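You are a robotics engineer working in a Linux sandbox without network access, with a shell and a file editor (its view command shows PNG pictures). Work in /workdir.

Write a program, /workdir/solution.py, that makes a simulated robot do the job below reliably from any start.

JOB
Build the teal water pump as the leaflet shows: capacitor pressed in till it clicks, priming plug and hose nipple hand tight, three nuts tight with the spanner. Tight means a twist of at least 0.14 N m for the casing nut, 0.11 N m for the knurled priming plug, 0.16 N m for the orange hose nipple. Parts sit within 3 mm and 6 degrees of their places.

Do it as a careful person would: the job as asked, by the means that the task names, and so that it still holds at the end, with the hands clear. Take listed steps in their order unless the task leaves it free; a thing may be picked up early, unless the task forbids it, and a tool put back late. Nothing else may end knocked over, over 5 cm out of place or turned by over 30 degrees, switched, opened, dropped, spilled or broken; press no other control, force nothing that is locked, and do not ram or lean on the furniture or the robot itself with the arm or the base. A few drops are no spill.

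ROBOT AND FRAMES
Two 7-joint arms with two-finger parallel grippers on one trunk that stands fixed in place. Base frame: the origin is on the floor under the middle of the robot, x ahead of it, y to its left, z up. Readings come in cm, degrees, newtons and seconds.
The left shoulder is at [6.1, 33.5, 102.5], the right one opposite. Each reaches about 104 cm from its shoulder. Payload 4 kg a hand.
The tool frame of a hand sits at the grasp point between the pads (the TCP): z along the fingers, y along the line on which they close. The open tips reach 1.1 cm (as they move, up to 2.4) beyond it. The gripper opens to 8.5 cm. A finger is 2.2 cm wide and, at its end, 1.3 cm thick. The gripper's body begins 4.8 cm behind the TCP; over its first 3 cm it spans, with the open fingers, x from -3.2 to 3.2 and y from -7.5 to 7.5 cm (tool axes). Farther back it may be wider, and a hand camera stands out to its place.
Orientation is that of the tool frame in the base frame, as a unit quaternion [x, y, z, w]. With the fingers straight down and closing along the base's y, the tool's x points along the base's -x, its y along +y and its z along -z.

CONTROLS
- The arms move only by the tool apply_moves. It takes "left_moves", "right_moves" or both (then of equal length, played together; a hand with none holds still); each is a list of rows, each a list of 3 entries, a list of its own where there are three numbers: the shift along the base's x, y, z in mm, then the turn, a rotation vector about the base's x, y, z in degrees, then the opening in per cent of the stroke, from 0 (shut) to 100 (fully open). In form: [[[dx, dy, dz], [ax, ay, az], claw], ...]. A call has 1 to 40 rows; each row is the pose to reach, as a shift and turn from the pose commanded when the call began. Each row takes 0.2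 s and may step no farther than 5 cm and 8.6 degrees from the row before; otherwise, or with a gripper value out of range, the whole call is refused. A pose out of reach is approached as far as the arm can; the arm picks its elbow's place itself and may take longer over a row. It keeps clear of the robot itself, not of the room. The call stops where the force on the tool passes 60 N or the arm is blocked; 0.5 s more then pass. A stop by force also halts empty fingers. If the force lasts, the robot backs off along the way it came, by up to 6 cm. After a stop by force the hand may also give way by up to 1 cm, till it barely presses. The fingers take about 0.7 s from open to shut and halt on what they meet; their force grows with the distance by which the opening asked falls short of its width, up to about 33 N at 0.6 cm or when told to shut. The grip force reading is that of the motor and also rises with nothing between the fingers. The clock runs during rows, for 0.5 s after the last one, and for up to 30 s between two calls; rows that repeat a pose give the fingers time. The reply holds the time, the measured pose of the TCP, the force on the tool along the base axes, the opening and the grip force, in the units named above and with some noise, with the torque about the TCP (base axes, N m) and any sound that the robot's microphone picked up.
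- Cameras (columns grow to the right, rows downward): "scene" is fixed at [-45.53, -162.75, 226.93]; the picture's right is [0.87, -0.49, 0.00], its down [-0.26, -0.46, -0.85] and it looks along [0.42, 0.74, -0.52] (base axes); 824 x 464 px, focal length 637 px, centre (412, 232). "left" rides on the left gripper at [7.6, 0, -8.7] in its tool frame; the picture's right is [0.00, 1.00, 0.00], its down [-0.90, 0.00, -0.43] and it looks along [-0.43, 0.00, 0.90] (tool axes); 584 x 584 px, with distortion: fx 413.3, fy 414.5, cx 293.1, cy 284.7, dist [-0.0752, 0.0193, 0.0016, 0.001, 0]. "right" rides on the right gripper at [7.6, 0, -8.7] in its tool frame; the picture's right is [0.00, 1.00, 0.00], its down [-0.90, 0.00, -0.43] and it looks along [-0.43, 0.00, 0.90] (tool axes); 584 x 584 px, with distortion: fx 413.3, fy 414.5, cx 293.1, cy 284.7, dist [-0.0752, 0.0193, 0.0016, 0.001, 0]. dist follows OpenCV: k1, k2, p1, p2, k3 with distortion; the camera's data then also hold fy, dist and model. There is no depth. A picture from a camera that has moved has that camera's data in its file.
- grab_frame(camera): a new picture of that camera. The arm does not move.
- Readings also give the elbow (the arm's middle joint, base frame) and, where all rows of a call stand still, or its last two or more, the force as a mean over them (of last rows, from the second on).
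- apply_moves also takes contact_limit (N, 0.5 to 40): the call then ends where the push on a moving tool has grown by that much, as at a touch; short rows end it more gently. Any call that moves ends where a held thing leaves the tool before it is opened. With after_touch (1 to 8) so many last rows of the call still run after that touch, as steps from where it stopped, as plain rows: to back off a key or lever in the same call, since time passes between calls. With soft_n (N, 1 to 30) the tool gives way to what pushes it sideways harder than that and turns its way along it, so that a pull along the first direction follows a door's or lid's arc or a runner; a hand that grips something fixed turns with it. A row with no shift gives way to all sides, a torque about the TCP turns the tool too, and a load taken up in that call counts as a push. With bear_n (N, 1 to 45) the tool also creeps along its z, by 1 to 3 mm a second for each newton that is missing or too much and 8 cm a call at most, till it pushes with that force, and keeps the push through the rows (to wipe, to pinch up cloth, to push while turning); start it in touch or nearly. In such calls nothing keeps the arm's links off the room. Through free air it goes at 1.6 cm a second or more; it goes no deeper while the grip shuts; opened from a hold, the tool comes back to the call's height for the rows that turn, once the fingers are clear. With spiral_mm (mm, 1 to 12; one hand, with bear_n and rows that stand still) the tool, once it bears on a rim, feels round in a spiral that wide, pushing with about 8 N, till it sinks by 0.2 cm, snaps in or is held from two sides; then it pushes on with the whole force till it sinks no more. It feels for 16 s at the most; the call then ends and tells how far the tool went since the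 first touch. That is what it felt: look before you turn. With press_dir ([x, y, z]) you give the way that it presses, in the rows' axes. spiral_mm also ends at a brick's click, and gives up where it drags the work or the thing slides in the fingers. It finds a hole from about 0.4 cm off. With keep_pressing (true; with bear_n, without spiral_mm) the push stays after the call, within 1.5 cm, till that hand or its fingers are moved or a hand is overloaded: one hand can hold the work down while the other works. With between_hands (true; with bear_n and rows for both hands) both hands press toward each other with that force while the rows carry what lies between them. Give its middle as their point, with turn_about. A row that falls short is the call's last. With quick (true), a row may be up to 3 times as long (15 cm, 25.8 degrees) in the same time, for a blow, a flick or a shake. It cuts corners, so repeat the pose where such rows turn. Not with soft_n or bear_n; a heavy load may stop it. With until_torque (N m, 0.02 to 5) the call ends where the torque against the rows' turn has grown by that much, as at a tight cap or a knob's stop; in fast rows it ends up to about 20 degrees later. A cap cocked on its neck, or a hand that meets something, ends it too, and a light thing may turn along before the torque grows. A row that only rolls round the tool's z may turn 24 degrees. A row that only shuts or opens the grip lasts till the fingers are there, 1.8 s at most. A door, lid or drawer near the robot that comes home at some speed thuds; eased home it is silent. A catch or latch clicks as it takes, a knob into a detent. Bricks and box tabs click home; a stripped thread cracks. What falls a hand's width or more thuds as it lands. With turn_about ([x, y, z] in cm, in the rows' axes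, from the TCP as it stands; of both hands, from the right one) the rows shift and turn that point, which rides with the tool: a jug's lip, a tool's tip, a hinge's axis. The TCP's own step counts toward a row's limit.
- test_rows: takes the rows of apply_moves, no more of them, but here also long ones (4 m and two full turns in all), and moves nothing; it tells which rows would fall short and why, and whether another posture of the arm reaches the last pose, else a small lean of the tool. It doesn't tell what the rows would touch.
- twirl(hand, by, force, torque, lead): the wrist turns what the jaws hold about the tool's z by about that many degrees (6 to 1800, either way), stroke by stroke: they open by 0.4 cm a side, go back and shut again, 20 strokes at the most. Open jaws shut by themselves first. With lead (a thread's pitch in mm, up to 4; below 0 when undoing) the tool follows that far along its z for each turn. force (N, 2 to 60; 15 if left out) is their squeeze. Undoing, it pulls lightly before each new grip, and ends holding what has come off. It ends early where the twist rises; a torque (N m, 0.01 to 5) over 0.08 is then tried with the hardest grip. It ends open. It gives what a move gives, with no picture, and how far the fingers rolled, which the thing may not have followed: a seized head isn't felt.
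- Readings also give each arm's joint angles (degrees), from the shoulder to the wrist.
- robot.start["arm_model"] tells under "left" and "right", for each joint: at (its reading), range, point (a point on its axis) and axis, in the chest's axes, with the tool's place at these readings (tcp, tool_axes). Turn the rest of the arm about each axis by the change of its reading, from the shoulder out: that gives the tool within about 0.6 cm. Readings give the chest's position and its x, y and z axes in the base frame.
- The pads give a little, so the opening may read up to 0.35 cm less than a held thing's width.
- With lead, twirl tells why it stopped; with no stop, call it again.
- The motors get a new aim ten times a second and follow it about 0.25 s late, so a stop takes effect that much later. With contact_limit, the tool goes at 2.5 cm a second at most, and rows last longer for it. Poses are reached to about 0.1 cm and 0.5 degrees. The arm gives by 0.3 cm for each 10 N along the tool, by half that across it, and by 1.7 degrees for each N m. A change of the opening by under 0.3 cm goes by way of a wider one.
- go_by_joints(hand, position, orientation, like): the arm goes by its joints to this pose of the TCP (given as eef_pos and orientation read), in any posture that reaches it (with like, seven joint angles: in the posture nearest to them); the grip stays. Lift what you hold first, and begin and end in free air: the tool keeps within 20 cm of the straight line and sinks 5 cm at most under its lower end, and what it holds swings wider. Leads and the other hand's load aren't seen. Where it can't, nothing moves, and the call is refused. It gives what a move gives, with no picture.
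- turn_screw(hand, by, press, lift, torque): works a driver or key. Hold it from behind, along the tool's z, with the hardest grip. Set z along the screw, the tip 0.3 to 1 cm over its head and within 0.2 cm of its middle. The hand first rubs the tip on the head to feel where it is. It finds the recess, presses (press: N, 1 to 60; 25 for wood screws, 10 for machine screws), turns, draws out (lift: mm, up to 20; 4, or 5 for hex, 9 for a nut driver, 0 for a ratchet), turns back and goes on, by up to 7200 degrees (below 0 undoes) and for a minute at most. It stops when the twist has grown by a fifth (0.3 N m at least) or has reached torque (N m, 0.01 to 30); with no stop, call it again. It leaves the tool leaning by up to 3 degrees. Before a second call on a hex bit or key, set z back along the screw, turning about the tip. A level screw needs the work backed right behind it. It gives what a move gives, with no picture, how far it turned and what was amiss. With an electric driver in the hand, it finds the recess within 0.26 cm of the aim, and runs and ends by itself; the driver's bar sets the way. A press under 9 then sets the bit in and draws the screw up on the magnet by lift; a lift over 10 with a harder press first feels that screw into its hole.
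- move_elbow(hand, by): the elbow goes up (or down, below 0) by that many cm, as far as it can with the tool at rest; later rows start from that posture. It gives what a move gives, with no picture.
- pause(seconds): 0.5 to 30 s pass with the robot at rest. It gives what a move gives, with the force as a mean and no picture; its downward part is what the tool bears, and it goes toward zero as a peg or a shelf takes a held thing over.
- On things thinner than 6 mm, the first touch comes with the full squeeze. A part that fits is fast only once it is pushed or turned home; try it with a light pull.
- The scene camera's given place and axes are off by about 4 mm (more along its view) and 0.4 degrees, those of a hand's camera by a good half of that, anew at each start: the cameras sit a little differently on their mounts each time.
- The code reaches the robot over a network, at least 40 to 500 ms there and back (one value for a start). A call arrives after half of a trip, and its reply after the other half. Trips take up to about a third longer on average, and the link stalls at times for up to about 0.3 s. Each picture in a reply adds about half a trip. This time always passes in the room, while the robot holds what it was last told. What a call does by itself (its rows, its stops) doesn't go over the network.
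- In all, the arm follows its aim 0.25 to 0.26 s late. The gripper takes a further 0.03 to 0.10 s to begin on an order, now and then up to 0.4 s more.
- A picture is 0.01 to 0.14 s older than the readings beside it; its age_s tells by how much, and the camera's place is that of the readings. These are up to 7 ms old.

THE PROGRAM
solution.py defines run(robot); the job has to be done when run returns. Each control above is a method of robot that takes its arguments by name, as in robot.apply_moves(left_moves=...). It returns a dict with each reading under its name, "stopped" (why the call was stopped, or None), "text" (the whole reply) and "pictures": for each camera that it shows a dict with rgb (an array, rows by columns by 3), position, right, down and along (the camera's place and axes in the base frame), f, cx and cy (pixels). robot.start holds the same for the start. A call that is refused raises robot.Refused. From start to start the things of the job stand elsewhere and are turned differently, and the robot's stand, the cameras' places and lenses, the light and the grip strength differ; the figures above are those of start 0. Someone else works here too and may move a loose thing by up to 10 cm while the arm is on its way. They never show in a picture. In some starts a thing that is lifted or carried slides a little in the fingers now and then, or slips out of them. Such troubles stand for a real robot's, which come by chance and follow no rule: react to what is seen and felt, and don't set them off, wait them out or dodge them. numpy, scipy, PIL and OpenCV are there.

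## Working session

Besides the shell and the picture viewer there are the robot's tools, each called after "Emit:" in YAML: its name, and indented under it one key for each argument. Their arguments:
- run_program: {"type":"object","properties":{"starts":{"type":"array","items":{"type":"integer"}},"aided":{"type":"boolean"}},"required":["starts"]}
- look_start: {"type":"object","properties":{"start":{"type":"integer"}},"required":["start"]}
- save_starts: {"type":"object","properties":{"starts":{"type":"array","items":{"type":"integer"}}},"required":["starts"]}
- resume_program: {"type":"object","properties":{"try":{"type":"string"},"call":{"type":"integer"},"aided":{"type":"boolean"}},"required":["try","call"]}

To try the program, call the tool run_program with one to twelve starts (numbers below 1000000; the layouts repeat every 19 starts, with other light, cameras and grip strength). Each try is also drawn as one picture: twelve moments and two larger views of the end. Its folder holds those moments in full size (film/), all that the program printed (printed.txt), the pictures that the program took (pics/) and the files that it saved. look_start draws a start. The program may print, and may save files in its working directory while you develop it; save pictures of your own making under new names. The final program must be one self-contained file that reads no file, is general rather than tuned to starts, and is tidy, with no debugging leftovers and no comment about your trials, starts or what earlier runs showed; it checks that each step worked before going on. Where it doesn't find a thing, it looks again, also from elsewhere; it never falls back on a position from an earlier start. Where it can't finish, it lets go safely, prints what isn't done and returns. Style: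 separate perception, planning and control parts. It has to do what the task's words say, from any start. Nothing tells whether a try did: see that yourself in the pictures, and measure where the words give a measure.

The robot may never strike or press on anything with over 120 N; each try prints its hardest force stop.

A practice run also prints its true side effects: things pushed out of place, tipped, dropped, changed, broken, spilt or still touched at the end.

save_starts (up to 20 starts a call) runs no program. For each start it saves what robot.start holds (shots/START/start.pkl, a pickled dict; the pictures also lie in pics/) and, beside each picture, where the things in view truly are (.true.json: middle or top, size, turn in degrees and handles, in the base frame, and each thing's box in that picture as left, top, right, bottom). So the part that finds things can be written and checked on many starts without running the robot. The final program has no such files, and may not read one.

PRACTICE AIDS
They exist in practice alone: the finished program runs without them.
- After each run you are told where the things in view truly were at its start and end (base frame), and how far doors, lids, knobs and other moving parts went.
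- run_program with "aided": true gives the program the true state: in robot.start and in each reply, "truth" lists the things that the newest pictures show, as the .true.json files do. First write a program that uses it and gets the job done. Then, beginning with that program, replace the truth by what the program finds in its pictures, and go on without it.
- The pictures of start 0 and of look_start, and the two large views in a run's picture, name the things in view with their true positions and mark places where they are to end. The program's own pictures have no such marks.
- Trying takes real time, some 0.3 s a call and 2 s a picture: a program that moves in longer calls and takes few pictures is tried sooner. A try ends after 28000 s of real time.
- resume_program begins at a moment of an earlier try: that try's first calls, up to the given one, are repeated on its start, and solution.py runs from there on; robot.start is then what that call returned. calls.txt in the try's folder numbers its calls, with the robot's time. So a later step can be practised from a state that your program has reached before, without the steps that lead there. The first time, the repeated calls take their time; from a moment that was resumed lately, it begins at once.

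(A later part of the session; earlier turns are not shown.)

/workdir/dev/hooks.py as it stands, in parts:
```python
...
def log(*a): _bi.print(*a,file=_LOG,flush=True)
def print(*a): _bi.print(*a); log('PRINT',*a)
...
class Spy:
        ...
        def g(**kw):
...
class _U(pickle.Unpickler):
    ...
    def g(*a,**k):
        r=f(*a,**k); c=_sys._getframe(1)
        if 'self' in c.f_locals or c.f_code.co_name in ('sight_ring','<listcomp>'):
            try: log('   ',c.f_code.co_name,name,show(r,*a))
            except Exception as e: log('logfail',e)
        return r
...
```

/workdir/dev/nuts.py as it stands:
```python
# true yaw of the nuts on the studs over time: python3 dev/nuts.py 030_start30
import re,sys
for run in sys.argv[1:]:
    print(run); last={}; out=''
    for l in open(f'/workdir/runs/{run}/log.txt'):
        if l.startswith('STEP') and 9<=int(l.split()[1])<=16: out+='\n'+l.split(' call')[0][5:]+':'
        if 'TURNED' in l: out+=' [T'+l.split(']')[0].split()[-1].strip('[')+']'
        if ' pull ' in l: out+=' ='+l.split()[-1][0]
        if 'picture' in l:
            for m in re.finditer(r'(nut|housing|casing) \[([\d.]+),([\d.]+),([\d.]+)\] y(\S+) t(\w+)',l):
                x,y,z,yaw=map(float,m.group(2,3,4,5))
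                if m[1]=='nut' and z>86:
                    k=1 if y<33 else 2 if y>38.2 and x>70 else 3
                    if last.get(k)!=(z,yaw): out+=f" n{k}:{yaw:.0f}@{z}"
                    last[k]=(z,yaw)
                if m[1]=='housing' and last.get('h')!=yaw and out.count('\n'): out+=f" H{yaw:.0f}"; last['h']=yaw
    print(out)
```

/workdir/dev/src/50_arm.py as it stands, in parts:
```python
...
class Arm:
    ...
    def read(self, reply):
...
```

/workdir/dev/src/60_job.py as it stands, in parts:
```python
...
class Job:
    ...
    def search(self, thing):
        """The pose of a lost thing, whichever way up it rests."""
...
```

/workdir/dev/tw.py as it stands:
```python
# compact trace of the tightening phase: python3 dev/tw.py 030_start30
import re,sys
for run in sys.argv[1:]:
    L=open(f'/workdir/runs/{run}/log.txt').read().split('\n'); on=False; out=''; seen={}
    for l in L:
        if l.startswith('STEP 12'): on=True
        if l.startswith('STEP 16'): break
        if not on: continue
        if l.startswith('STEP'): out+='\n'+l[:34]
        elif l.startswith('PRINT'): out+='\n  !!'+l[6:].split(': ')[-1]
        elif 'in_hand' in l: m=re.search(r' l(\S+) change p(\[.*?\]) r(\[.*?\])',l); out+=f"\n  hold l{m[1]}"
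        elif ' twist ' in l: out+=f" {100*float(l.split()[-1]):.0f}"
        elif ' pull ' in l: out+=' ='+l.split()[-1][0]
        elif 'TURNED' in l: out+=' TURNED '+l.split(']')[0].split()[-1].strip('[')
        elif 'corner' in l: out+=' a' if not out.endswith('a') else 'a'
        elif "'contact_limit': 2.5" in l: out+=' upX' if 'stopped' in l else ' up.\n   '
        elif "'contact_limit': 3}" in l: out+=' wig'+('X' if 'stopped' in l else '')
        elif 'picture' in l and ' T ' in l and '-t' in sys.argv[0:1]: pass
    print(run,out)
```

```bash
cd /workdir; cat dev/hooks.py
```

```text
# ---------------------------------------------------------------- dev hooks
import pickle, time as _time, os as _os, traceback as _tb, sys as _sys, glob as _glob, builtins as _bi, io as _io
DEV = dict(n=0, k=0, t0=_time.time(), truth=None, T=[], job=None, stop=None)
def fmt(p): return f"({p[0,3]:.2f},{p[1,3]:.2f},{p[2,3]:.2f}) y{yaw_of(p):.1f} l{lean_of(p):.1f}"
def rel(t): return f"p{np.round(t[:3,3],2)} r{np.round(turn_between(np.eye(4),t),1)}"
_LOG=open('log.txt','w'); _SH=open('shots.pkl','wb')
def log(*a): _bi.print(*a,file=_LOG,flush=True)
def print(*a): _bi.print(*a); log('PRINT',*a)
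say=print
def _tr(t): return f"{t['name'].split()[-1]} {t['centre']} y{t.get('yaw')} t{t.get('tilt')}".replace(', ',',')
class Spy:
    def __init__(s, robot): s.r = robot; s.start = robot.start; s.Refused = robot.Refused; s.seen={}
    def __getattr__(s, name):
        f = getattr(s.r, name)
        def g(**kw):
            try: r = f(**kw)
            except s.Refused as e:
                log('REFUSED',name,str(e)[:300]); raise
            DEV['n'] += 1
            if name == 'grab_frame':
                p = dict(r['pictures'][kw['camera']]); l = DEV['last']; tr=r.get('truth'); tr=tr['things'] if isinstance(tr,dict) else tr
                DEV['lasttruth']=tr; p.update(tcp=l['left_eef_pos'], quat=l['left_orientation'], width=l['left_width'], tag=str(DEV['n']), truth=tr, mount=DEV['job'].arm.mount)
                p['png']=cv2.imencode('.jpg',p.pop('rgb'),[1,96])[1]
                pickle.dump(p,_SH); _SH.flush(); DEV['k']+=1
                new=[_tr(t) for t in tr or [] if _tr(t) not in s.seen]; s.seen.update({x:1 for x in new})
                log(f"#{DEV['n']} picture {DEV['k']-1}", 'T '+'; '.join(new) if new else '')
            elif 'left_eef_pos' in r:
                DEV['last'] = r
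                extra = ' | '.join(l for l in r['text'].split('\n') if not l.startswith(('t:', 'left_', 'right_', 'chest', 'left joints', 'truth','stops so far','hardest')))
                if name=='pause' and not extra and _sys._getframe(3).f_code.co_name=='look': return r
                R = Rotation.from_quat(r['left_orientation']).as_matrix()
                o = {k: v for k, v in kw.items() if k not in ('left_moves', 'position', 'orientation', 'like', 'hand','seconds')}
                last=kw['left_moves'][-1] if 'left_moves' in kw else None
                cmd=f"[{len(kw['left_moves'])}] {np.round(last[0],1).tolist()} r{np.linalg.norm(last[1]):.1f} c{last[2]:.0f}" if last else ''
                log(f"#{DEV['n']} {name[:5]} {cmd} {o or ''} t{r['t']} -> {r['left_eef_pos']} y{bearing_of(R[:,0]):.1f} l{np.degrees(np.arccos(np.clip(-R[2,2],-1,1))):.1f} F{r['left_force']}{'M'+str(r['left_mean force']) if 'left_mean force' in r else ''} T{r['left_wrist_torque']} w{r['left_width']} g{r['left_grip_force']} e{r['left_elbow'][1]:.0f} {extra}".replace(', ',','))
            return r
        return g
class _P(pickle.Pickler):
    def persistent_id(s,o): return next(k for k,v in globals().items() if v is o) if isinstance(o,Part) else None
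class _U(pickle.Unpickler):
    def persistent_load(s,n): return globals()[n] if n.isupper() else next(v for v in globals().values() if isinstance(v,Part) and v.name==n)
    def find_class(s,m,n): return globals()[n] if n in ('Thing','Kinematics','Grip','Ground') else super().find_class(m,n)
def _plain(t): return None if t is None else dict(t.__dict__)
def checkpoint(job, index):
    a=job.arm; d={k:v for k,v in job.__dict__.items() if k not in ('arm','things','carried','maps')}
    if job.maps and not _os.path.exists('maps.pkl'): pickle.dump({k:[(i.astype(np.float16),c) for i,c in v] for k,v in job.maps.items()},open('maps.pkl','wb'))
    st=dict(job=d, things=[_plain(t) for t in job.things], carried=next((i for i,t in enumerate(job.things) if t is job.carried),None),
            arm={k:v for k,v in a.__dict__.items() if k not in ('robot','kinematics','reply','heard')}, kin=a.kinematics.__dict__, n=DEV['n'], index=index, t=DEV['last']['t'])
    _os.makedirs('ck',exist_ok=True); _P(open(f"ck/{DEV['n']:04d}.pkl",'wb')).dump(st)
def restore(robot):
    r=robot.start
    if 'left_eef_pos' not in r: r=robot.pause(seconds=0.5); DEV['n']+=1
    DEV['last']=r; best=[]
    for fn in _glob.glob('/workdir/runs/*/ck/*.pkl'):
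        try: st=_U(open(fn,'rb')).load()
        except Exception: continue
        best.append((np.linalg.norm(st['arm']['pose'][:3,3]-r['left_eef_pos'])+np.abs(st['arm']['angles']-r['left_joint angles']).max()/2+abs(st['t']-r['t'])/20,fn,st))
    d,fn,st=min(best,key=lambda b:b[0]); log('RESTORED',fn,round(d,2)); DEV['n']+=st['n']
    arm = Arm.__new__(Arm); arm.robot = robot; arm.kinematics = Kinematics.__new__(Kinematics); arm.kinematics.__dict__.update(st['kin'])
    arm.__dict__.update(st['arm']); arm.heard=''; arm.read(r)
    robot.start=dict(r,arm_model=dict(left=dict(at=[0]*7,range=[[0,1]]*7,point=np.ones((7,3)),axis=np.ones((7,3)),tcp=[0,0,0],tool_axes=np.eye(3))))
    job=_Job(robot); job.arm=arm; job.__dict__.update(st['job'])
    mp=_os.path.dirname(_os.path.dirname(fn))+'/maps.pkl'
    if _os.path.exists(mp): job.maps={k:[(i.astype(np.float32),c) for i,c in v] for k,v in pickle.load(open(mp,'rb')).items()}
    job.things=[Thing(**t) for t in st['things']]; job.carried=None if st['carried'] is None else job.things[st['carried']]
    return job, st['index']
def _logged(name, show):
    f=globals()[name]
    def g(*a,**k):
        r=f(*a,**k); c=_sys._getframe(1)
        if 'self' in c.f_locals or c.f_code.co_name in ('sight_ring','<listcomp>'):
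            try: log('   ',c.f_code.co_name,name,show(r,*a))
            except Exception as e: log('logfail',e)
        return r
    globals()[name]=g
_logged('refine',lambda r,v,o,p,*a:f"{fmt(r[0])} d{np.round((r[0]-p)[:3,3],2)} dy{wrap(yaw_of(r[0])-yaw_of(p)):.1f} s{r[1]:.2f}")
_logged('detect',lambda r,v,part,*a:part.name+' '+' | '.join(f"{fmt(p)} s{s:.2f}" for p,s in r[:2]))
_logged('in_hand',lambda r,v,part,h,*a:f"{part.name} {fmt(v.tool@r[0])} change {rel(inverse(h)@r[0])} s{r[1]:.2f}")
_logged('sight_ring',lambda r,*a:r and f"corner {r[2]:.1f} askew {wrap(r[2]-yaw_of(r[0]),60):.1f} miss {np.round(r[1]-r[0][:3,3],2)}")
_logged('with_flat_found',lambda r,*a:fmt(r))
_logged('choose_grasp',lambda r,*a:r)
_logged('spanner_sweep',lambda r,*a:r and np.round(r,1))
_logged('study',lambda r,v,part,pt,*a:f"{part.name} at {np.round(pt,1)} -> "+(f"{fmt(r[0])} axis b{bearing_of(r[0][:3,2]):.0f} mid {np.round(place(r[0],UP*part.height/2),2)} s{r[1]:.2f}" if r[0] is not None else 'None'))
_logged('novelties',lambda r,*a:[np.round(p[:2],1).tolist() for p in r[:10]])
_logged('choose_lift',lambda r,*a:f"{np.round(r.grasp[:3,3],2)} yaw {yaw_of(r.grasp):.0f} tilt {180-lean_of(r.grasp):.0f} w{r.width:.1f} set {r.tilt:.0f} cost {r.cost:.0f}")
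_logged('choose_spot',lambda r,*a:fmt(r))
_logged('choose_drag',lambda r,*a:f'{fmt(r[0])} shift {np.round(r[1],1)}')
_logged('calibrate',lambda r,*a:rel(r))
def _method(cls,name,show):
    f=getattr(cls,name)
    def g(s,*a,**k):
        r=f(s,*a,**k); log('   ',name,show(r)); return r
    setattr(cls,name,g)
_method(Job,'foot_height',lambda r:f"{r:.2f}")
_method(Job,'shaft_yaw',lambda r:f"{r:.1f}")
_method(Job,'tighten',lambda r:f"TURNED {DEV['job'].spanner_turns} call {DEV['n']} real {_time.time()-DEV['t0']:.0f}")
_method(Job,'pull',lambda r:r)
_method(Job,'run_down',lambda r:f"STROKES {DEV['job'].strokes}")
_method(Arm,'twist',lambda r:f"{r:.3f}")
_Job=Job
class _Stop(BaseException): pass
def _make(robot):
    if robot.start.get('t',1)<0.01: job,index=_Job(robot),0
    else: job,index=restore(robot)
    DEV['job']=job; steps=list(job.steps()); job.steps=lambda: steps[index:]
    attempt=job.attempt; labels=[s[0] for s in steps]
    def wrapped(label,*a,**k):
        if label in labels:
            i=labels.index(label); hide=[job.__dict__.pop(n) for n in ('steps','attempt')]
            checkpoint(job,i); job.steps,job.attempt=hide
            log(f"STEP {i} {label} call {DEV['n']} t{DEV['last']['t']} real {_time.time()-DEV['t0']:.0f} cpu {_time.process_time():.0f}")
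            if DEV['stop'] is not None and i>=DEV['stop']: raise _Stop()
        return attempt(label,*a,**k)
    job.attempt=wrapped
    return job
_run=run
def run(robot):
    global Job
    spy = Spy(robot); DEV['last'] = robot.start; Job=_make
    try: (DEV.get('body') or _run)(spy)
    except _Stop: pass
    except Exception: say(_tb.format_exc())
    finally: import resource; say('rss',resource.getrusage(0).ru_maxrss>>10,'real', round(_time.time()-DEV['t0']), 'calls', DEV['n'], 't', DEV['last']['t'], 'cpu', round(_time.process_time()))
def which_start(robot):
    for k in range(19):
        s=pickle.load(open(f'/workdir/shots/{k}/start.pkl','rb'))
        if np.allclose(s['left_eef_pos'],robot.start['left_eef_pos'],atol=0.08) and np.allclose(s['right_eef_pos'],robot.start['right_eef_pos'],atol=0.08): return k
GRIPS={s.part:s.grip for s in (CAPACITOR_SEAT,ROTOR_SEAT,BEARING_SEAT,SHIELD_SEAT,GASKET_SEAT,SEAL_SEAT,IMPELLER_SEAT,CASING_SEAT,NUT_SEATS[0.0],PLUG_SEAT,NIPPLE_SEAT)}; GRIPS[SPANNER]=SPANNER_GRIP
def inject(job,mode,rng):
    """lets go of the carried thing as a slip would"""
    arm=job.arm; thing=job.carried; arm.load=0; w=arm.width+0.3
    top=arm.kinematics.within_reach(raised(arm.aim,job.clear(job.hang())-arm.aim[2,3]))
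    if mode=='rise':
        n=6; k=rng.integers(0,n); pts=[(between(arm.aim,top,(i+1)/n),w if i>=k else 0) for i in range(n)]
    elif mode=='transit':
        arm.move(top); end=arm.kinematics.within_reach(shifted(top,np.r_[(job.pump-top)[:2,3]*0.8-[4,0],0]))
        n=7; k=rng.integers(0,n); pts=[(between(arm.aim,end,(i+1)/n),w if i>=k else 0) for i in range(n)]
    else:
        g=Ground(job.maps[LEVEL_VIEWS],job.maps[LEVEL_VIEWS],job.bodies(thing),job.bench); ring_=np.vstack([ring(r,0.1).points for r in (1,2,3,4.5)])
        spots=[np.array([x,y,job.bench]) for x in np.arange(56,76,1.0) for y in np.arange(10,50,1.0)]
        spot=min(spots,key=lambda s:g.overlap(ring_+s)+3*rng.random())
        pose=frame(spot+UP*mode[1],hand_axes(rng.uniform(-30,30),mode[0])); arm.travel(pose,job.clear(9),[pose]); k=0; pts=[(pose,w+1)]
    arm.follow(pts+[(pts[-1][0],pts[-1][1])]*3)
    job.lose(thing,pts[min(k+1,len(pts)-1)][0]@thing.held@frame(UP*min(thing.part.height/2,4.2))); job.carried=None; arm.wait(2)
    log('INJECT',thing.part.name,mode,k,'near',np.round(thing.near[:3,3],1))
def drills(robot,plan,seed,limit=2700):
    job=_make(robot); arm=job.arm; job.attempt('finding the parts', job.survey); rng=np.random.default_rng(seed)
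    for part,mode in plan:
        if _time.time()-DEV['t0']>limit: break
        thing=next((t for t in job.things if t.part is part),None); grip=GRIPS[part]
        if thing is None: continue
        def get(grip=grip):
            if not job.carried: job.fetch(thing,grip)
        log('CASE',part.name,mode,'call',DEV['n'],'real',round(_time.time()-DEV['t0']))
        try:
            job.attempt('first',get,replace(grip,tilt=mode[2],low=grip.low+0.1) if len(mode)==3 else grip,tries=2); inject(job,mode,rng); job.withdraw()
            job.attempt('again',get,tries=9)
            log('GOT',part.name,fmt(arm.pose@thing.held),'mid',np.round(place(arm.pose@thing.held,UP*part.height/2),2),'call',DEV['n'])
            job.attempt('back',job.put_back,tries=2)
        except Exception as e:
            log('CASEFAIL',part.name,repr(e) if isinstance(e,Failed) else _tb.format_exc())
            try:
                if job.carried: job.put_back()
            except Exception: job.carried=None; arm.load=0; arm.grip(STROKE)
            job.things.remove(thing); job.withdraw()
    job.sweep(LEVEL_VIEWS[:1])
```

```bash
cd /workdir; for s in 3 11 7; do echo == $s; grep -n "left the tool" runs/031_start$s/log.txt | cut -c1-420; done; n=$(grep -n "left the tool" runs/031_start3/log.txt | tail -1 | cut -d: -f1); sed -n "$((n-40)),$((n))p" runs/031_start3/log.txt | grep -v "twist" | cut -c1-200
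```

```text
== 3
642:#515 apply [4] [-0.4,-0.5,0.0] r6.0 c11  t1025.1 -> [73.04,30.4,90.59] y-45.2 l0.3 F[-0.5,0.4,1.0] T[0.02,0.0,-0.02] w0.89 g0.1 e23 stopped in row 3 (left hand): the held thing left the tool; the commanded pose is now the measured one
== 11
310:#253 apply [5] [-0.1,0.1,144.8] r0.2 c0  t480.2 -> [58.06,33.74,94.72] y51.8 l0.2 F[-0.8,-0.1,1.1] T[0.0,-0.01,0.01] w0.0 g26.1 e31 stopped in row 5 (left hand): the held thing left the tool; the commanded pose is now the measured one
581:#470 apply [4] [-0.6,-0.3,0.0] r6.0 c11  t968.3 -> [73.08,29.74,90.63] y-69.3 l0.3 F[-0.8,0.1,-0.4]M[-2.0,-0.54,5.28] T[0.02,0.02,0.0] w0.94 g0.0 e24 stopped in row 4 (left hand): the held thing left the tool; the commanded pose is now the measured one
== 7
670:#519 apply [4] [-0.5,-0.4,0.0] r6.0 c11  t1066.2 -> [72.72,30.16,90.52] y-52.7 l0.1 F[-0.2,0.9,0.7] T[-0.01,-0.02,0.0] w1.24 g0.1 e26 stopped in row 1 (left hand): the held thing left the tool; the commanded pose is now the measured one
#494 apply [4] [-0.5,-0.4,0.0] r6.0 c11  t992.9 -> [72.95,30.29,90.23] y-52.8 l0.3 F[1.2,-1.9,0.3]M[1.68,-2.17,0.05] T[-0.03,-0.04,0.03] w1.28 g15.8 e24 
#495 apply [4] [-0.5,-0.4,0.0] r6.0 c11  t994.3 -> [72.9,30.26,90.23] y-58.6 l0.3 F[-1.4,-2.7,0.3]M[-1.99,-2.61,-0.05] T[-0.05,0.02,0.04] w1.28 g15.9 e24 
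#496 apply [4] [-0.6,-0.3,0.0] r6.0 c11  t995.7 -> [72.83,30.21,90.22] y-64.8 l0.4 F[0.4,-2.8,0.3]M[0.96,-2.76,-0.02] T[-0.01,-0.06,0.02] w1.28 g16.5 e24 
#497 apply [4] [-0.6,-0.2,0.0] r6.0 c11  t997.1 -> [72.78,30.18,90.22] y-70.8 l0.1 F[-0.4,-3.0,0.3]M[-0.14,-3.08,0.04] T[-0.07,-0.03,0.0] w1.31 g15.7 e24 
#498 apply [4] [-0.6,-0.2,0.0] r6.0 c11  t998.5 -> [72.7,30.18,90.23] y-77.0 l0.3 F[0.6,-3.4,-0.8]M[-0.63,-3.62,-0.85] T[-0.05,-0.03,0.03] w1.31 g15.9 e24 
#499 apply [4] [-0.6,-0.1,0.0] r6.0 c11  t999.9 -> [72.65,30.17,90.24] y-82.8 l0.2 F[-2.1,-4.1,-0.9]M[-1.5,-3.53,-0.14] T[-0.11,0.03,0.03] w1.31 g15.9 e24 
#500 apply [4] [-0.6,-0.0,0.0] r6.0 c11  t1001.3 -> [72.55,30.16,90.25] y-89.0 l0.2 F[-0.2,-3.7,0.4]M[0.22,-2.98,0.29] T[-0.09,0.02,0.03] w1.31 g16.4 e24 
#501 apply [4] [-0.6,0.0,0.0] r6.0 c11  t1002.7 -> [72.47,30.17,90.22] y-94.6 l0.3 F[1.4,-1.7,0.7]M[1.59,-1.7,-0.23] T[-0.04,0.02,-0.01] w1.31 g16.6 e25 
#502 apply [6] [5.4,2.6,0.0] r60.0 c11 {'quick': True} t1005.9 -> [72.95,30.57,90.13] y-34.6 l0.2 F[-2.4,1.7,0.2]M[-1.8,0.37,-0.07] T[0.05,0.02,0.03] w1.26 g19.6 e23 
#503 apply [4] [-0.4,-0.5,0.0] r6.0 c11  t1007.3 -> [72.92,30.53,90.13] y-40.7 l0.1 F[-2.1,2.9,0.0]M[-1.58,2.15,-0.2] T[0.03,0.07,-0.01] w1.26 g20.1 e23 
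#504 apply [4] [-0.4,-0.5,0.0] r6.0 c11  t1008.7 -> [72.9,30.49,90.16] y-46.7 l0.2 F[-3.9,0.9,0.5]M[-3.51,1.29,0.01] T[0.01,0.09,-0.01] w1.26 g20.1 e23 
#505 apply [4] [-0.5,-0.4,0.0] r6.0 c11  t1010.1 -> [72.87,30.44,90.16] y-52.7 l0.2 F[-4.8,1.7,-0.5]M[-5.1,1.91,0.04] T[0.07,0.09,0.03] w1.26 g19.6 e23 
#506 apply [4] [-0.5,-0.4,0.0] r6.0 c11  t1011.5 -> [72.82,30.43,90.17] y-58.4 l0.2 F[-1.6,2.1,0.2]M[-2.25,1.96,-0.09] T[0.07,0.01,0.01] w1.26 g20.0 e24 
#507 apply [4] [-0.6,-0.3,0.0] r6.0 c11  t1012.9 -> [72.77,30.4,90.17] y-64.7 l0.4 F[-1.8,3.0,-0.6]M[-2.06,2.25,0.1] T[-0.02,0.02,0.05] w1.26 g19.2 e24 
#508 apply [4] [-0.6,-0.2,0.0] r6.0 c11  t1014.3 -> [72.71,30.37,90.18] y-70.5 l0.1 F[-3.4,2.6,0.1]M[-2.28,2.3,0.0] T[0.03,0.05,0.04] w1.26 g19.8 e24 
#509 apply [4] [-0.6,-0.2,0.0] r6.0 c11  t1015.7 -> [72.67,30.35,90.18] y-76.4 l0.4 F[-2.7,2.5,-1.2]M[-2.1,1.89,-1.42] T[0.04,0.09,-0.01] w1.26 g19.7 e24 
#510 apply [4] [-0.6,-0.1,0.0] r6.0 c11  t1017.1 -> [72.64,30.35,90.19] y-82.7 l0.2 F[-2.6,2.1,0.2]M[-3.31,1.7,0.1] T[0.05,0.02,0.09] w1.26 g19.6 e24 
#511 apply [4] [-0.6,-0.0,0.0] r6.0 c11  t1018.5 -> [72.59,30.35,90.2] y-88.5 l0.3 F[-1.8,1.3,-0.9]M[-2.25,0.79,0.06] T[0.0,0.03,0.01] w1.26 g19.6 e24 
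#512 apply [4] [-0.6,0.0,0.0] r6.0 c11  t1019.9 -> [72.52,30.32,90.2] y-94.8 l0.3 F[-2.0,3.2,0.3]M[-2.1,2.25,0.35] T[0.06,0.12,0.05] w1.26 g19.4 e24 
#513 apply [6] [5.4,2.6,0.0] r60.0 c11 {'quick': True} t1022.6 -> [73.05,30.47,90.58] y-34.9 l0.1 F[0.0,-1.6,3.4]M[-0.39,-1.16,1.37] T[0.01,-0.02,0.04] w0.89 g0.1 e24 
#514 apply [4] [-0.4,-0.5,0.0] r6.0 c11  t1024.0 -> [72.98,30.45,90.59] y-40.7 l0.0 F[-2.1,0.1,3.4]M[-0.95,0.27,3.09] T[0.06,0.03,-0.01] w0.89 g0.1 e23 
#515 apply [4] [-0.4,-0.5,0.0] r6.0 c11  t1025.1 -> [73.04,30.4,90.59] y-45.2 l0.3 F[-0.5,0.4,1.0] T[0.02,0.0,-0.02] w0.89 g0.1 e23 stopped in row 3 (left hand): the held thing left the tool; the comm
```

```bash
cd /workdir; for s in 3 4 7 8 11 12 13; do echo == $s; python3 - <<EOF
import re
L=open('runs/031_start$s/log.txt').read().split('\n')
out='';last=None
for l in L:
    if ' twist ' in l: out+=f" {100*float(l.split()[-1]):.0f}"
    elif 'quick' in l and '[6]' in l: out+=' |'
    elif 'quick' in l and '[18]' in l: out+='q'
    elif 'PROBE' in l: out+='\n  '+l[6:60]+'\n'
    elif 'picture' in l:
        for m in re.finditer(r'(nut|casing) \[([\d.]+),([\d.]+),([\d.]+)\] y(\S+) t(\w+)',l):
            if float(m[4])>86: out+=f" <{m[1]} {m[2]},{m[3]},{m[4]} y{m[5]} t{m[6]}>"
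print(out)
EOF
done
```

```text
== 3
 <casing 63.5,41.8,95.8 y-155.0 t0> <casing 69.9,35.0,94.4 y-155.0 t0> <casing 70.0,34.8,89.7 y-155.0 t0> <nut 60.1,36.0,101.5 y-90.0 t25> <nut 72.7,31.0,91.7 y-154.0 t1>qqqqqqqqqqqqqqqqq -2 -1 2 -0 0 -0 1 -1 2 2 | 2 4 3 2 -1 1 1 0 4 2 | 0 -5 3 2 2 -1 2 2 3 0 | -1 -2 2 1 5 3 -2 8 -0 4 | -1
== 4
 <casing 63.5,40.7,95.8 y-152.0 t0> <casing 70.2,33.9,94.1 y-153.0 t0> <casing 70.2,33.9,89.7 y-153.0 t0> <nut 60.2,35.2,101.7 y-147.0 t25> <nut 72.9,30.1,91.7 y147.0 t1>qqqqqqqqqqqqqqqqq -1 -1 -2 -3 -1 5 -3 0 -0 4 | 3 -0 4 -0 1 -2 0 -1 -2 -5 | -1 4 -1 1 1 -1 3 4 2 0 | 1 3 1 -2 -1 -0 -2 1 2 2 | 5 9 4 2 9 6 4 1 4 4 | 8 9 <casing 70.2,33.7,89.8 y-154.0 t2> <nut 72.7,30.0,87.8 y-14.0 t0>
  PROBE B total 2352 [5, 3, 1, 4, 3, 8, 8] [(87.8, -14.0
 <casing 70.1,33.8,89.7 y-154.0 t1> <nut 72.9,30.1,87.9 y117.0 t0> -0 3 -1 1 6 2 4 4 -0 3 | 5 7 7 12 <casing 70.3,33.7,89.9 y-154.0 t3> <nut 72.9,30.1,87.9 y36.0 t0>
  PROBE p15 total 2304 [4, 0, 2, 4, 7, 7, 12] [(87.9, 36

== 7
 <casing 61.7,39.6,95.7 y-155.0 t0> <casing 69.7,34.5,94.3 y-155.0 t0> <casing 69.8,34.5,89.7 y-155.0 t0> <nut 59.8,35.7,101.6 y-91.0 t25> <nut 72.4,30.7,91.6 y-155.0 t1>qqqqqqqqqqqqqqqqq -0 2 2 2 -4 1 -1 2 2 -1 | -4 3 2 -1 -2 -4 -0 2 0 -3 | 6 1 4 1 2 1 4 -2 1 3 | 3 -1 1 4 -4 2 6 8 6 5 | -0 1 5 3 4 -0 5 6 4 6 | 4 6 9 3 7 4 8 9 <casing 69.9,34.3,89.9 y-155.0 t4> <nut 72.3,30.7,87.8 y11.0 t0>
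  PROBE B total 2388 [5, 9, 3, 7, 3, 7, 9] [(87.8, 11.0)
 <casing 69.7,34.5,89.7 y-156.0 t0> <nut 72.3,30.7,87.9 y175.0 t0> 2 -0 -1 0 3 1 -1 0 2 3 | 0 2 4
== 8
 <casing 62.8,40.8,95.8 y-155.0 t0> <casing 69.7,34.3,94.3 y-155.0 t0> <casing 69.9,34.4,89.7 y-155.0 t0> <nut 60.1,35.6,101.7 y-89.0 t25> <nut 72.6,30.6,91.6 y-154.0 t0>qqqqqqqqqqqqqqqqq 1 2 -0 0 -2 -3 -1 -2 -5 1 | -0 2 -1 0 -0 2 2 2 -0 3 | -1 2 3 1 2 3 3 5 2 5 | 1 2 -1 0 2 0 3 6 2 6 | 4 3 5 8 6 8 8 <casing 69.9,34.3,89.7 y-156.0 t2> <nut 72.4,30.4,87.8 y75.0 t0>
  PROBE P total 2322 [3, 3, 4, 7, 5, 7, 8] [(87.8, 75.0)
 <casing 69.8,34.3,89.7 y-156.0 t0> <nut 72.4,30.4,87.9 y-125.0 t0> -0 5 -1 1 2 2 -2 5 2 -3 | -2 -1 -2 4 4 -0 3 3 0 4 | 5 2 7 6 2 7 7 9 <casing 69.9,34.2,89.7 y-155.0 t2> <nut 72.4,30.4,87.8 y69.0 t0>
  PROBE w total 2328 [1, 6, 6, 1, 7, 7, 8] [(87.8, 69.0)

== 11
 <casing 62.2,39.7,95.9 y-153.0 t0> <casing 70.1,34.3,94.2 y-153.0 t0> <casing 70.1,34.2,89.7 y-153.0 t0> <nut 60.2,35.5,101.6 y-90.0 t26> <nut 72.9,30.5,91.7 y-153.0 t0>qqqqqqqqqqqqqqqqq 2 -2 0 2 1 -0 -0 -1 -1 -1 | -2 2 1 -4 -3 -3 1 1 4 -3 | -1 -0 -1 3 -1 3 2 4 5 2 | 3 4 1 4 4
== 12
 <casing 64.2,42.5,95.8 y-156.0 t0> <casing 69.6,34.8,94.3 y-156.0 t0> <casing 69.8,34.6,89.7 y-156.0 t0> <nut 59.9,35.8,101.6 y-90.0 t26> <nut 72.3,30.7,91.7 y-156.0 t1>qqqqqqqqqqqqqqqqq 0 0 -2 4 -0 -2 2 -1 -2 -1 | -1 2 -3 -1 -1 -5 3 0 1 -6 | 1 -2 -3 -2 0 2 3 3 5 2 | 4 3 -3 2 1 7 6 7 5 8 | -0 1 4 7 -2 1 4 3 7 7 | 2 8 8 <casing 69.7,34.5,89.8 y-157.0 t3> <nut 72.0,30.6,87.8 y39.0 t0>
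  PROBE P total 2358 [3, 2, 6, 7, 1, 7, 8] [(87.8, 39.0)
 <casing 69.7,34.5,89.7 y-157.0 t0> <nut 72.2,30.7,87.9 y174.0 t0> 2 1 3 1 1 2 2 -2 3 5 | 2 5 5 8 2 5 3 10 4 6 | 6 6 2 5 12 <casing 69.7,34.4,89.8 y-157.0 t3> <nut 72.1,30.6,87.8 y27.0 t0>
  PROBE l total 2370 [4, 6, 5, 6, 1, 4, 12] [(87.8, 27.0

== 13
 <nut 70.4,35.5,91.6 y-154.0 t15> <nut 72.5,31.0,90.1 y-154.0 t1>qqqqqqqqqqqqqqq -1 -2 -3 -2 2 0 -1 2 0 -0 | -1 0 5 4 0 -1 1 3 -1 0 | 1 0 1 -1 3 -0 1 2 -1 -2 | -0 1 -2 5 -2 0 -1 -2 2 3 | 2 2 1 -1 1 -1 2 1 -1 -0 | 2 -0 2 4 1 1 0 0 3 4 | 9 14 <nut 72.7,30.7,87.9 y-132.0 t0>
  PROBE bare total 2172 [0, 0, 0, 3, 3, 9, 13] [(87.9, -
```

```bash
cd /workdir; python3 dev/nuts.py 030_start25 030_start26 030_start30 030_start33 030_start35 030_start19 030_start27 | cut -c1-420
```

```text
030_start25

9 running down nut 1: n3:-90@101.6 n1:-153@91.7
10 running down nut 2: n1:177@87.9 n2:-33@91.5
11 running down nut 3: H-154 n3:-91@101.6 n2:-42@87.9 n3:-94@91.6
12 tightening nut 1: n1:178@87.9 =T [T9.0]
13 tightening nut 2: n3:-95@87.9 =T [T22.5]
14 tightening nut 3: n3:-96@87.9 =F H-155 n3:-121@87.9 =T [T42.0]
15 going over the nuts again: n1:175@87.9 n3:-126@87.9 n2:-59@87.9 n3:-125@87.9 n2:-58@87.9 =F =T [T57.0] n3:-126@87.9 =T [T12.0] =F n3:-125@87.9 =T n3:-117@87.9 =T [T76.5] n1:174@87.9 =T [T6.0] n3:-123@87.9 n2:-65@87.9 =T [T10.5]
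16 putting the spanner back: n1:173@87.9
030_start26

9 running down nut 1: n3:-90@101.6 n1:-154@91.6
10 running down nut 2: n1:-157@87.9 n2:-34@91.7
11 running down nut 3: n2:-55@87.9 n1:-156@87.9 n3:-94@91.7
12 tightening nut 1: =F n3:-160@87.9 n1:-171@87.9 =F n1:128@87.9 =T [T127.5]
13 tightening nut 2: =F n2:-108@87.9 =T [T85.5]
14 tightening nut 3: H-154 =F n3:178@87.9 =T [T43.5]
15 going over the nuts again: n1:94@87.9 =T [T9.0] n3:169@87.9 n2:-133@87.9 =T [T9.0]
16 putting the spanner back: n2:-136@87.9 n1:93@87.9 H178 n3:142@87.9 n2:-163@87.9 n1:66@87.9
030_start30

9 running down nut 1: n3:-91@101.6 n1:-153@91.6
10 running down nut 2: H-153 n1:177@87.9 n3:-90@101.7 n2:-33@91.7
11 running down nut 3: n1:178@87.9 n2:-62@87.9 n3:-90@101.6 n3:-93@91.7
12 tightening nut 1: n3:-97@87.9 =T [T6.0]
13 tightening nut 2: n1:177@87.9 =T [T6.0]
14 tightening nut 3: n2:-64@87.9 =F n3:-120@87.9 =T [T37.5]
15 going over the nuts again: n3:-123@87.9 =T [T6.0] n1:176@87.9 =T [T7.5]
16 putting the spanner back: n2:-67@87.9 H-175 n1:154@87.9 n2:-89@87.9 n3:-145@87.9
030_start33

9 running down nut 1: n3:-90@101.6 n1:-154@91.6
10 running down nut 2: n1:162@87.9 n2:-35@91.7
11 running down nut 3: n1:164@87.9 n2:-45@87.9 n3:-94@91.7
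12 tightening nut 1: H-154 n3:-149@87.9 n1:165@87.9 =F n1:129@87.9 =T [T82.5]
13 tightening nut 2: n3:-151@87.9 n1:92@87.9 =F n2:-109@87.9 =T [T100.5]
14 tightening nut 3: n2:-134@87.9 =F n3:-179@87.9 =T [T58.5]
15 going over the nuts again: H-155 n3:164@87.9 =T [T9.0] n3:163@87.9 n1:90@87.9 =T [T6.0]
16 putting the spanner back: n2:-135@87.9 n2:-134@87.9
030_start35

9 running down nut 1: n3:-91@101.6 n1:-151@91.6
10 running down nut 2: H-151 n1:151@87.9 n3:-90@101.6 n2:-32@91.7
11 running down nut 3: n1:157@87.9 n2:-39@87.9 n3:-91@101.6 n3:-92@91.7
12 tightening nut 1: n1:158@87.9 =F n1:133@87.9 n3:-117@87.9 =F n1:132@87.9 =F n1:131@87.9 =F n1:130@87.9 =F =F =F n1:129@87.9 =F n1:128@87.9 =F =F =F =T [T121.5]
13 tightening nut 2: n2:-38@87.9 =F n2:-46@87.9 =F n2:-106@87.9 =T [T99.0]
14 tightening nut 3: =F H-152 n3:179@87.9 =T [T87.0]
15 going over the nuts again: n1:91@87.9 =T [T7.5] n2:-120@87.9 n3:167@87.9 =T [T12.0]
16 putting the spanner back: n1:90@87.9 n2:-128@87.9
030_start19

9 running down nut 1: n3:-89@101.7 n1:-154@91.7
10 running down nut 2: H-156 n3:-90@101.6 n1:158@87.9 n2:-36@91.7
11 running down nut 3: n3:-90@101.8 n2:41@87.9 n1:162@87.9 n3:-97@91.9
12 tightening nut 1: n1:170@87.9 =F n3:-151@87.9 n1:126@87.9 =T [T72.0]
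13 tightening nut 2: H-157 n3:-153@87.9 n2:75@87.9 =F n2:7@87.9 =F H-158 n2:-53@87.9 =T [T154.5]
14 tightening nut 3: =T [T9.0]
15 going over the nuts again: H-159 n1:109@87.9 =T [T9.0] H-160 n3:-155@87.9 n2:-69@87.9 =T [T4.5]
16 putting the spanner back: n2:-71@87.9 n1:108@87.9 H-161
030_start27

9 running down nut 1: n3:-90@101.7 n1:-154@91.8
10 running down nut 2: H-155 n1:173@87.9 n3:-91@101.6 n2:-35@91.7
11 running down nut 3: n1:176@87.9 n3:-90@101.6 n2:23@87.9 n3:-95@91.8
12 tightening nut 1: =T [T13.5]
13 tightening nut 2: n3:-80@87.9 n1:169@87.9 =F n2:8@87.9 =F H-156 n2:-50@87.9 n1:168@87.9 n3:-81@87.9 =T [T96.0]
14 tightening nut 3: =T H-134
```

```bash
cd /workdir; python3 dev/tw.py 030_start25 030_start26 030_start33 | cut -c1-330 | head -120
```

```text
030_start25 
STEP 12 tightening nut 1 call 553 
  hold l0.2
  hold l0.1 aaa -4 14 26 31 26 =T up.
    TURNED 9.0
STEP 13 tightening nut 2 call 595 
  hold l0.1 aaaa wig wigX up.
   
  hold l1.2 aaa 2 6 8 15 16 20 22 16 24 26 20 29 25 =T up.
    TURNED 22.5
STEP 14 tightening nut 3 call 656 
  hold l0.5 aaa 2 2 4 4 5 16 19 14 16 18 22 23 13 23 26 =F up.
   
  hold l0.4 aaa wig 5 28 21 25 27 21 33 25 =T up.
    TURNED 42.0
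STEP 15 going over the nuts again 
  hold l1.0
  !!the stud doesn't show through the ring
  hold l0.9
  hold l0.1
  hold l0.4 aa wig 3 -0 -5 2 3 -2 -4 0 2 -1 4 -6 -2 5 -3 1 -1 =F up.
   
  hold l0.6 aaaa -2 33 29 =T up.
    TURNED 57.0
  hold l0.1 aaaaa 1 19 23 24 22 39 29 =T up.
    TURNED 12.0
  hold l0.1 aaaa wigX wig 1 1 -1 -3 0 -2 -2 1 -2 -1 -2 3 2 -3 1 1 0 1 2 1 2 =F up.
   
  hold l1.3 aaa wigX wigX up.
   
  hold l1.1 aaaaa 31 23 =T upX upX upX upX
  !!the ring sticks on the nut
  hold l1.0
  hold l0.2
  hold l0.7 aaa -0 23 26 19 33 21 =T up.
    TURNED 76.5
  hold l0.2 aa wig -0 30 23 =T up.
    TURNED 6.0
  hold l0.6 aaa wigX wigX -0 -2 25 40 32 =T up.
    TURNED 10.5
030_start26 
STEP 12 tightening nut 1 call 522 
  hold l0.8
  hold l1.1 aa 1 -0 4 -0 -1 2 5 =F up.
   
  hold l1.2 aa -1 -0 2 -2 4 -2 5 3 -4 4 2 2 9 3 2 12 4 8 7 7 4 12 =F up.
   
  hold l1.2 aaa wig wigX -2 -2 7 10 16 9 15 14 21 17 14 15 13 8 23 17 22 20 23 22 26 29 26 =T up.
    TURNED 127.5
STEP 13 tightening nut 2 call 647 
  hold l2.8 aaa -2 1 1 6 4 3 -3 5 2 4 4 1 8 11 8 8 8 10 7 15 =F up.
   
  hold l3.6 aa 8 18 14 23 19 17 17 16 20 20 25 22 24 19 23 16 31 30 =T up.
    TURNED 85.5
STEP 14 tightening nut 3 call 729 
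  hold l0.1 aa -3 7 9 3 4 17 10 8 11 20 16 18 =F up.
   
  hold l0.4 aaa wig wig -3 16 16 18 14 20 20 32 21 =T up.
    TURNED 43.5
STEP 15 going over the nuts again 
  hold l0.2 aa wig -0 2 36 30 =T up.
    TURNED 9.0
  hold l0.8 a -1 8 31 28 =T up.
    TURNED 9.0
030_start33 
STEP 12 tightening nut 1 call 526 
  hold l0.4
  hold l0.3 aa wig -2 4 6 6 3 7 8 10 6 8 4 3 9 11 =F up.
   
  hold l0.6 aaaa 3 12 11 11 9 11 10 7 7 13 18 8 20 14 19 17 16 27 16 23 23 25 20 28 26 =T up.
    TURNED 82.5
STEP 13 tightening nut 2 call 624 
  hold l1.1 aa 6 -2 3 -2 7 2 4 2 6 5 14 6 -0 4 10 9 6 12 6 15 6 8 13 9 9 16 =F up.
   
  hold l1.3 aaa -0 1 17 15 12 20 15 15 18 19 18 28 14 18 24 32 12 18 34 12 29 27 =T up.
    TURNED 100.5
STEP 14 tightening nut 3 call 709 
  hold l1.1 aaaa 1 3 3 7 -1 7 6 9 13 13 16 10 10 16 21 =F up.
   
  hold l0.5 aa -2 10 17 20 20 20 21 26 17 20 24 26 19 26 22 28 22 32 20 =T up.
    TURNED 58.5
STEP 15 going over the nuts again 
  hold l0.1 aa -1 9 25 37 30 =T up.
    TURNED 9.0
  hold l0.1 aaa -0 27 29 =T up.
    TURNED 6.0
```

```bash
cd /workdir; python3 - <<'EOF'
import re
for run in ['030_start30','030_start25','030_start26','030_start33','030_start35','030_start27','030_start19']:
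    L=open(f'runs/{run}/log.txt').read().split('\n')
    print('==',run); on=False; out=''
    for l in L:
        if l.startswith('STEP'):
            k=int(l.split()[1]); on=9<=k<=11
            if on: out+=f'\n N{k-8}:'
        if not on: continue
        if 'foot_height' in l: out+=' fh'+l.split()[-1]
        m=re.search(r'apply \[(\d+)\] (\S+) r(\S+) c(\d+) (\{.*?\})? ?t\S+ -> \[(\S+),(\S+),(\S+)\] y(\S+) l\S+ F\[(\S+?)\](?:M\[(\S+?)\])? T\[(\S+?)\] w(\S+) g(\S+)',l)
        if m:
            if m[5] and 'quick' in m[5] and int(m[1])>20: out+=f" Q(z{m[8][1:]},w{m[13]})"
            elif m[5] and 'until' in m[5]: out+=f" u{float(m[9]):.0f}"+('!' if 'stopped' in l else '')
            elif m[4]=='11' and m[1]=='2': out+=f" g(w{m[13]},z{m[8][1:]})"
            elif m[5] and 'contact' in m[5] and m[4]=='0': out+=f" c(z{m[8][1:]}{'!' if 'stopped' in l else ''})"
        if 'STROKES' in l: out+=' S'+l.split()[-1]
    print(out)
EOF
```

```text
== 030_start30

 N1: c(z3.94) fh15.11 fh15.11 c(z0.97!) fh14.47 g(w1.46,z0.16) Q(z0.12,w1.27) Q(z0.23,w1.27) Q(z0.19,w1.27) Q(z0.18,w1.27) Q(z0.22,w1.27) Q(z0.31,w1.32) Q(z0.18,w1.3) u-92 u-92 u-93 u-92 u-92 u-92 u-92 u-93 u-92 u-68! g(w1.29,z0.13) u-72! S37
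 N2: c(z3.89) fh15.10 fh15.10 c(z0.91!) fh14.42 g(w1.47,z0.15) Q(z0.26,w1.28) Q(z0.22,w1.28) Q(z0.25,w1.32) Q(z0.28,w1.27) Q(z0.27,w1.27) Q(z0.23,w1.27) Q(z0.17,w1.27) u27 u27 u27 u27 u27 u27 u27 u27! g(w1.28,z0.16) u27 u87! g(w1.35,z0.25) u86! S37 g(w1.32,z0.24)
 N3: c(z4.0) fh15.17 fh15.17 c(z0.97!) fh14.43 g(w1.46,z0.19) Q(z0.26,w1.26) Q(z0.21,w1.26) Q(z0.19,w1.26) Q(z0.27,w1.26) Q(z0.22,w1.26) Q(z0.14,w1.26) Q(z0.19,w1.26) u-33 u-33 u-33 u-33 u-33 u-33 u-33 u-33 u-6! g(w1.26,z0.14) u-7! S36
== 030_start25

 N1: c(z3.91) fh15.09 fh15.09 c(z0.88!) fh14.43 g(w1.48,z0.21) Q(z0.16,w1.29) Q(z0.14,w1.29) Q(z0.19,w1.32) Q(z0.18,w1.3) Q(z0.3,w1.3) Q(z0.12,w1.34) Q(z0.16,w1.28) u-93 u-93 u-93 u-93 u-93 u-93 u-92 u-92 u-93 u-70! g(w1.28,z0.16) u-73! S37
 N2: c(z3.76) fh15.18 fh15.18 c(z0.87!) fh14.37 g(w1.49,z0.2) Q(z0.3,w1.3) Q(z0.12,w1.3) Q(z0.31,w1.34) g(w1.26,z0.17) Q(z0.26,w1.26) Q(z0.21,w1.33) Q(z0.31,w1.33) g(w1.33,z0.11) Q(z0.08,w1.29) u27 u27 u27 u27 u27 u27 u27 u27 g(w1.3,z0.22) u28! g(w1.34,z0.18) u74! g(w1.28,z0.16) u64! S37 g(w1.33,z0.13)
 N3: c(z3.85) fh15.13 fh15.13 c(z1.46!) fh14.93 fh14.93 c(z0.91!) fh14.38 g(w1.46,z0.14) Q(z0.23,w1.26) Q(z0.19,w1.26) Q(z0.16,w1.26) Q(z0.25,w1.26) Q(z0.13,w1.26) Q(z0.21,w1.34) Q(z0.28,w1.29) u-34 u-33 u-34 u-33 u-34 u-34 u-34 u-34 u-5! g(w1.27,z0.11) u-5! S36
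== 030_start26

 N1: c(z3.93) fh15.13 fh15.13 c(z0.9!) fh14.43 g(w1.48,z0.09) Q(z0.15,w1.28) Q(z0.1,w1.28) Q(z0.15,w1.31) Q(z0.1,w1.26) Q(z0.2,w1.26) Q(z0.1,w1.26) Q(z0.17,w1.26) u-94 u-94 u-94 u-94 u-94 g(w1.3,z0.12) u-94 u-94 u-94 u-93 u-50! g(w1.28,z0.12) u-52! S37 g(w1.31,z0.13)
 N2: c(z3.92) fh15.13 fh15.13 c(z0.92!) fh14.35 g(w1.46,z0.1) Q(z0.07,w1.3) Q(z0.21,w1.3) Q(z0.13,w1.3) Q(z0.24,w1.3) Q(z0.08,w1.3) Q(z0.18,w1.31) Q(z0.15,w1.27) u26 u26 u26 u26 u26 u26 u26 u26 u26 u51! g(w1.24,z0.23) u50! S37 g(w1.32,z0.21) g(w1.32,z0.21)
 N3: c(z3.91) fh15.11 fh15.11 c(z0.9!) fh14.40 g(w1.48,z0.08) Q(z0.16,w1.27) Q(z0.13,w1.27) Q(z0.12,w1.27) Q(z0.14,w1.27) Q(z0.06,w1.27) Q(z0.23,w1.34) Q(z0.14,w1.27) u-34 u-34 u-34 u-34 u-34 u-34 u-34 u-34 u-34 u-8! g(w1.29,z9.99) u-9! S37
== 030_start33

 N1: c(z3.91) fh15.18 fh15.18 c(z0.98!) fh14.45 g(w1.47,z0.19) Q(z0.18,w1.28) Q(z0.25,w1.29) Q(z0.3,w1.29) Q(z0.15,w1.27) Q(z0.12,w1.3) Q(z0.13,w1.28) Q(z0.16,w1.28) u-94 u-94 u-94 u-94 u-94 u-94 u-94 u-94 u-94 u-88! g(w1.3,z0.24) u-93! S37
 N2: c(z4.09) fh15.13 fh15.13 c(z1.0!) fh14.42 g(w1.47,z0.26) Q(z0.44,w1.27) g(w1.29,z0.25) Q(z0.25,w1.29) Q(z0.27,w1.29) Q(z0.34,w1.29) Q(z0.18,w1.29) Q(z0.39,w1.3) g(w1.27,z0.19) Q(z0.22,w1.27) u26 u26 g(w1.26,z0.26) u26 u26 u26 u26 u26 u26 u26 u61! g(w1.28,z0.26) u60! S37 g(w1.28,z0.29)
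 N3: c(z4.01) fh15.08 fh15.08 c(z0.98!) fh14.39 g(w1.49,z0.19) Q(z0.3,w1.27) Q(z0.2,w1.27) Q(z0.18,w1.32) Q(z0.16,w1.28) Q(z0.23,w1.28) Q(z0.19,w1.28) Q(z0.23,w1.28) u-34 u-34 u-34 u-34 u-34 u-34 u-35 u-34 u-22! g(w1.3,z0.19) u-34 u2! g(w1.3,z0.2) u1! S37
== 030_start35

 N1: c(z4.04) fh15.13 fh15.13 c(z1.0!) fh14.43 g(w1.47,z0.16) Q(z0.23,w1.29) Q(z0.23,w1.29) Q(z0.12,w1.29) Q(z0.16,w1.29) Q(z0.17,w1.29) Q(z0.2,w1.31) Q(z0.17,w1.28) u-91 u-91 u-91 u-91 u-91 u-91 u-91 u-91 u-90 u-89! g(w1.29,z0.14) u-41! g(w1.28,z0.23) u-44! S38 g(w1.27,z0.25)
 N2: c(z4.04) fh15.07 fh15.07 c(z1.02!) fh14.40 g(w1.46,z0.23) Q(z0.36,w1.3) g(w1.27,z0.23) Q(z0.13,w1.27) Q(z0.25,w1.31) Q(z0.24,w1.29) Q(z0.25,w1.32) Q(z0.31,w1.32) Q(z0.18,w1.28) u28 u29 u29 u29 u29 u29 g(w1.28,z0.15) u28 u29 u29 u68! g(w1.27,z0.18) u67! S37 g(w1.36,z0.21)
 N3: c(z3.95) fh15.10 fh15.10 c(z0.98!) fh14.37 g(w1.47,z0.17) Q(z0.23,w1.28) Q(z0.19,w1.28) Q(z0.2,w1.28) Q(z0.21,w1.28) Q(z0.18,w1.28) Q(z0.27,w1.3) Q(z0.3,w1.28) u-31 u-31 u-31 u-31 u-31 u-32 u-31 u-31 u-18! g(w1.33,z0.19) u-28! S36
== 030_start27

 N1: c(z4.05) fh15.11 fh15.11 c(z0.93!) fh14.41 g(w1.48,z0.21) Q(z0.16,w1.27) Q(z0.09,w1.27) Q(z0.23,w1.31) Q(z0.13,w1.28) Q(z0.1,w1.28) Q(z0.37,w1.34) g(w1.28,z0.19) Q(z0.03,w1.28) u-94 u-94 u-94 u-94 u-94 u-94 u-94 u-94 u-94 u-75! g(w1.25,z0.04) u-81! S37
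 N2: c(z4.04) fh15.03 fh15.03 c(z0.99!) fh14.34 g(w1.48,z0.13) Q(z0.1,w1.31) Q(z0.19,w1.31) Q(z0.09,w1.31) Q(z0.29,w1.31) Q(z0.2,w1.31) Q(z0.26,w1.31) Q(z0.28,w1.31) u25 u25 u25 u25 u25 u25 u25 u25 u68! g(w1.27,z0.15) u68! S36 g(w1.29,z0.15)
 N3: c(z4.05) fh15.06 fh15.06 c(z0.95!) fh14.38 g(w1.5,z0.2) Q(z0.28,w1.28) Q(z0.2,w1.28) Q(z0.23,w1.28) Q(z0.23,w1.28) Q(z0.22,w1.28) Q(z0.34,w1.33) g(w1.31,z0.13) Q(z0.21,w1.26) u-35 u-35 u-35 u-35 u-35 u-35 u-35 u-35 u18! g(w1.29,z0.22) u9! S36
== 030_start19

 N1: c(z4.04) fh15.19 fh15.19 c(z0.92!) fh14.42 g(w1.47,z0.3) Q(z0.18,w1.28) Q(z0.26,w1.28) Q(z0.19,w1.28) Q(z0.28,w1.28) Q(z0.42,w1.33) g(w1.28,z0.11) Q(z0.28,w1.29) Q(z0.26,w1.28) u-94 u-95 g(w1.28,z0.15) u-94 u-94 g(w1.3,z0.14) u-94 u-94 u-94 u-94 u-94 u-94 u-35! g(w1.29,z0.31) u-37! S38 g(w1.34,z0.3)
 N2: c(z3.94) fh15.10 fh15.10 c(z0.9!) fh14.37 g(w1.46,z0.15) Q(z0.17,w1.27) Q(z0.38,w1.27) g(w1.29,z0.12) Q(z0.26,w1.29) Q(z0.21,w1.29) Q(z0.23,w1.33) Q(z0.34,w1.33) g(w1.31,z0.09) Q(z0.42,w1.28) g(w1.3,z0.15) u24 u24 u24 u24 u24 u24 u24 u27! g(w1.28,z0.19) u26! S35
 N3: c(z4.04) fh15.11 fh15.11 c(z0.82!) fh14.33 g(w1.48,z0.19) Q(z0.26,w1.29) Q(z0.23,w1.29) Q(z0.14,w1.29) Q(z0.19,w1.29) Q(z0.2,w1.32) Q(z0.27,w1.32) Q(z0.24,w1.27) u-36 u-37 u-36 u-36 u-36 u-36 u-36 u-36 u-36 u0! g(w1.28,z0.22) u0! S37
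```

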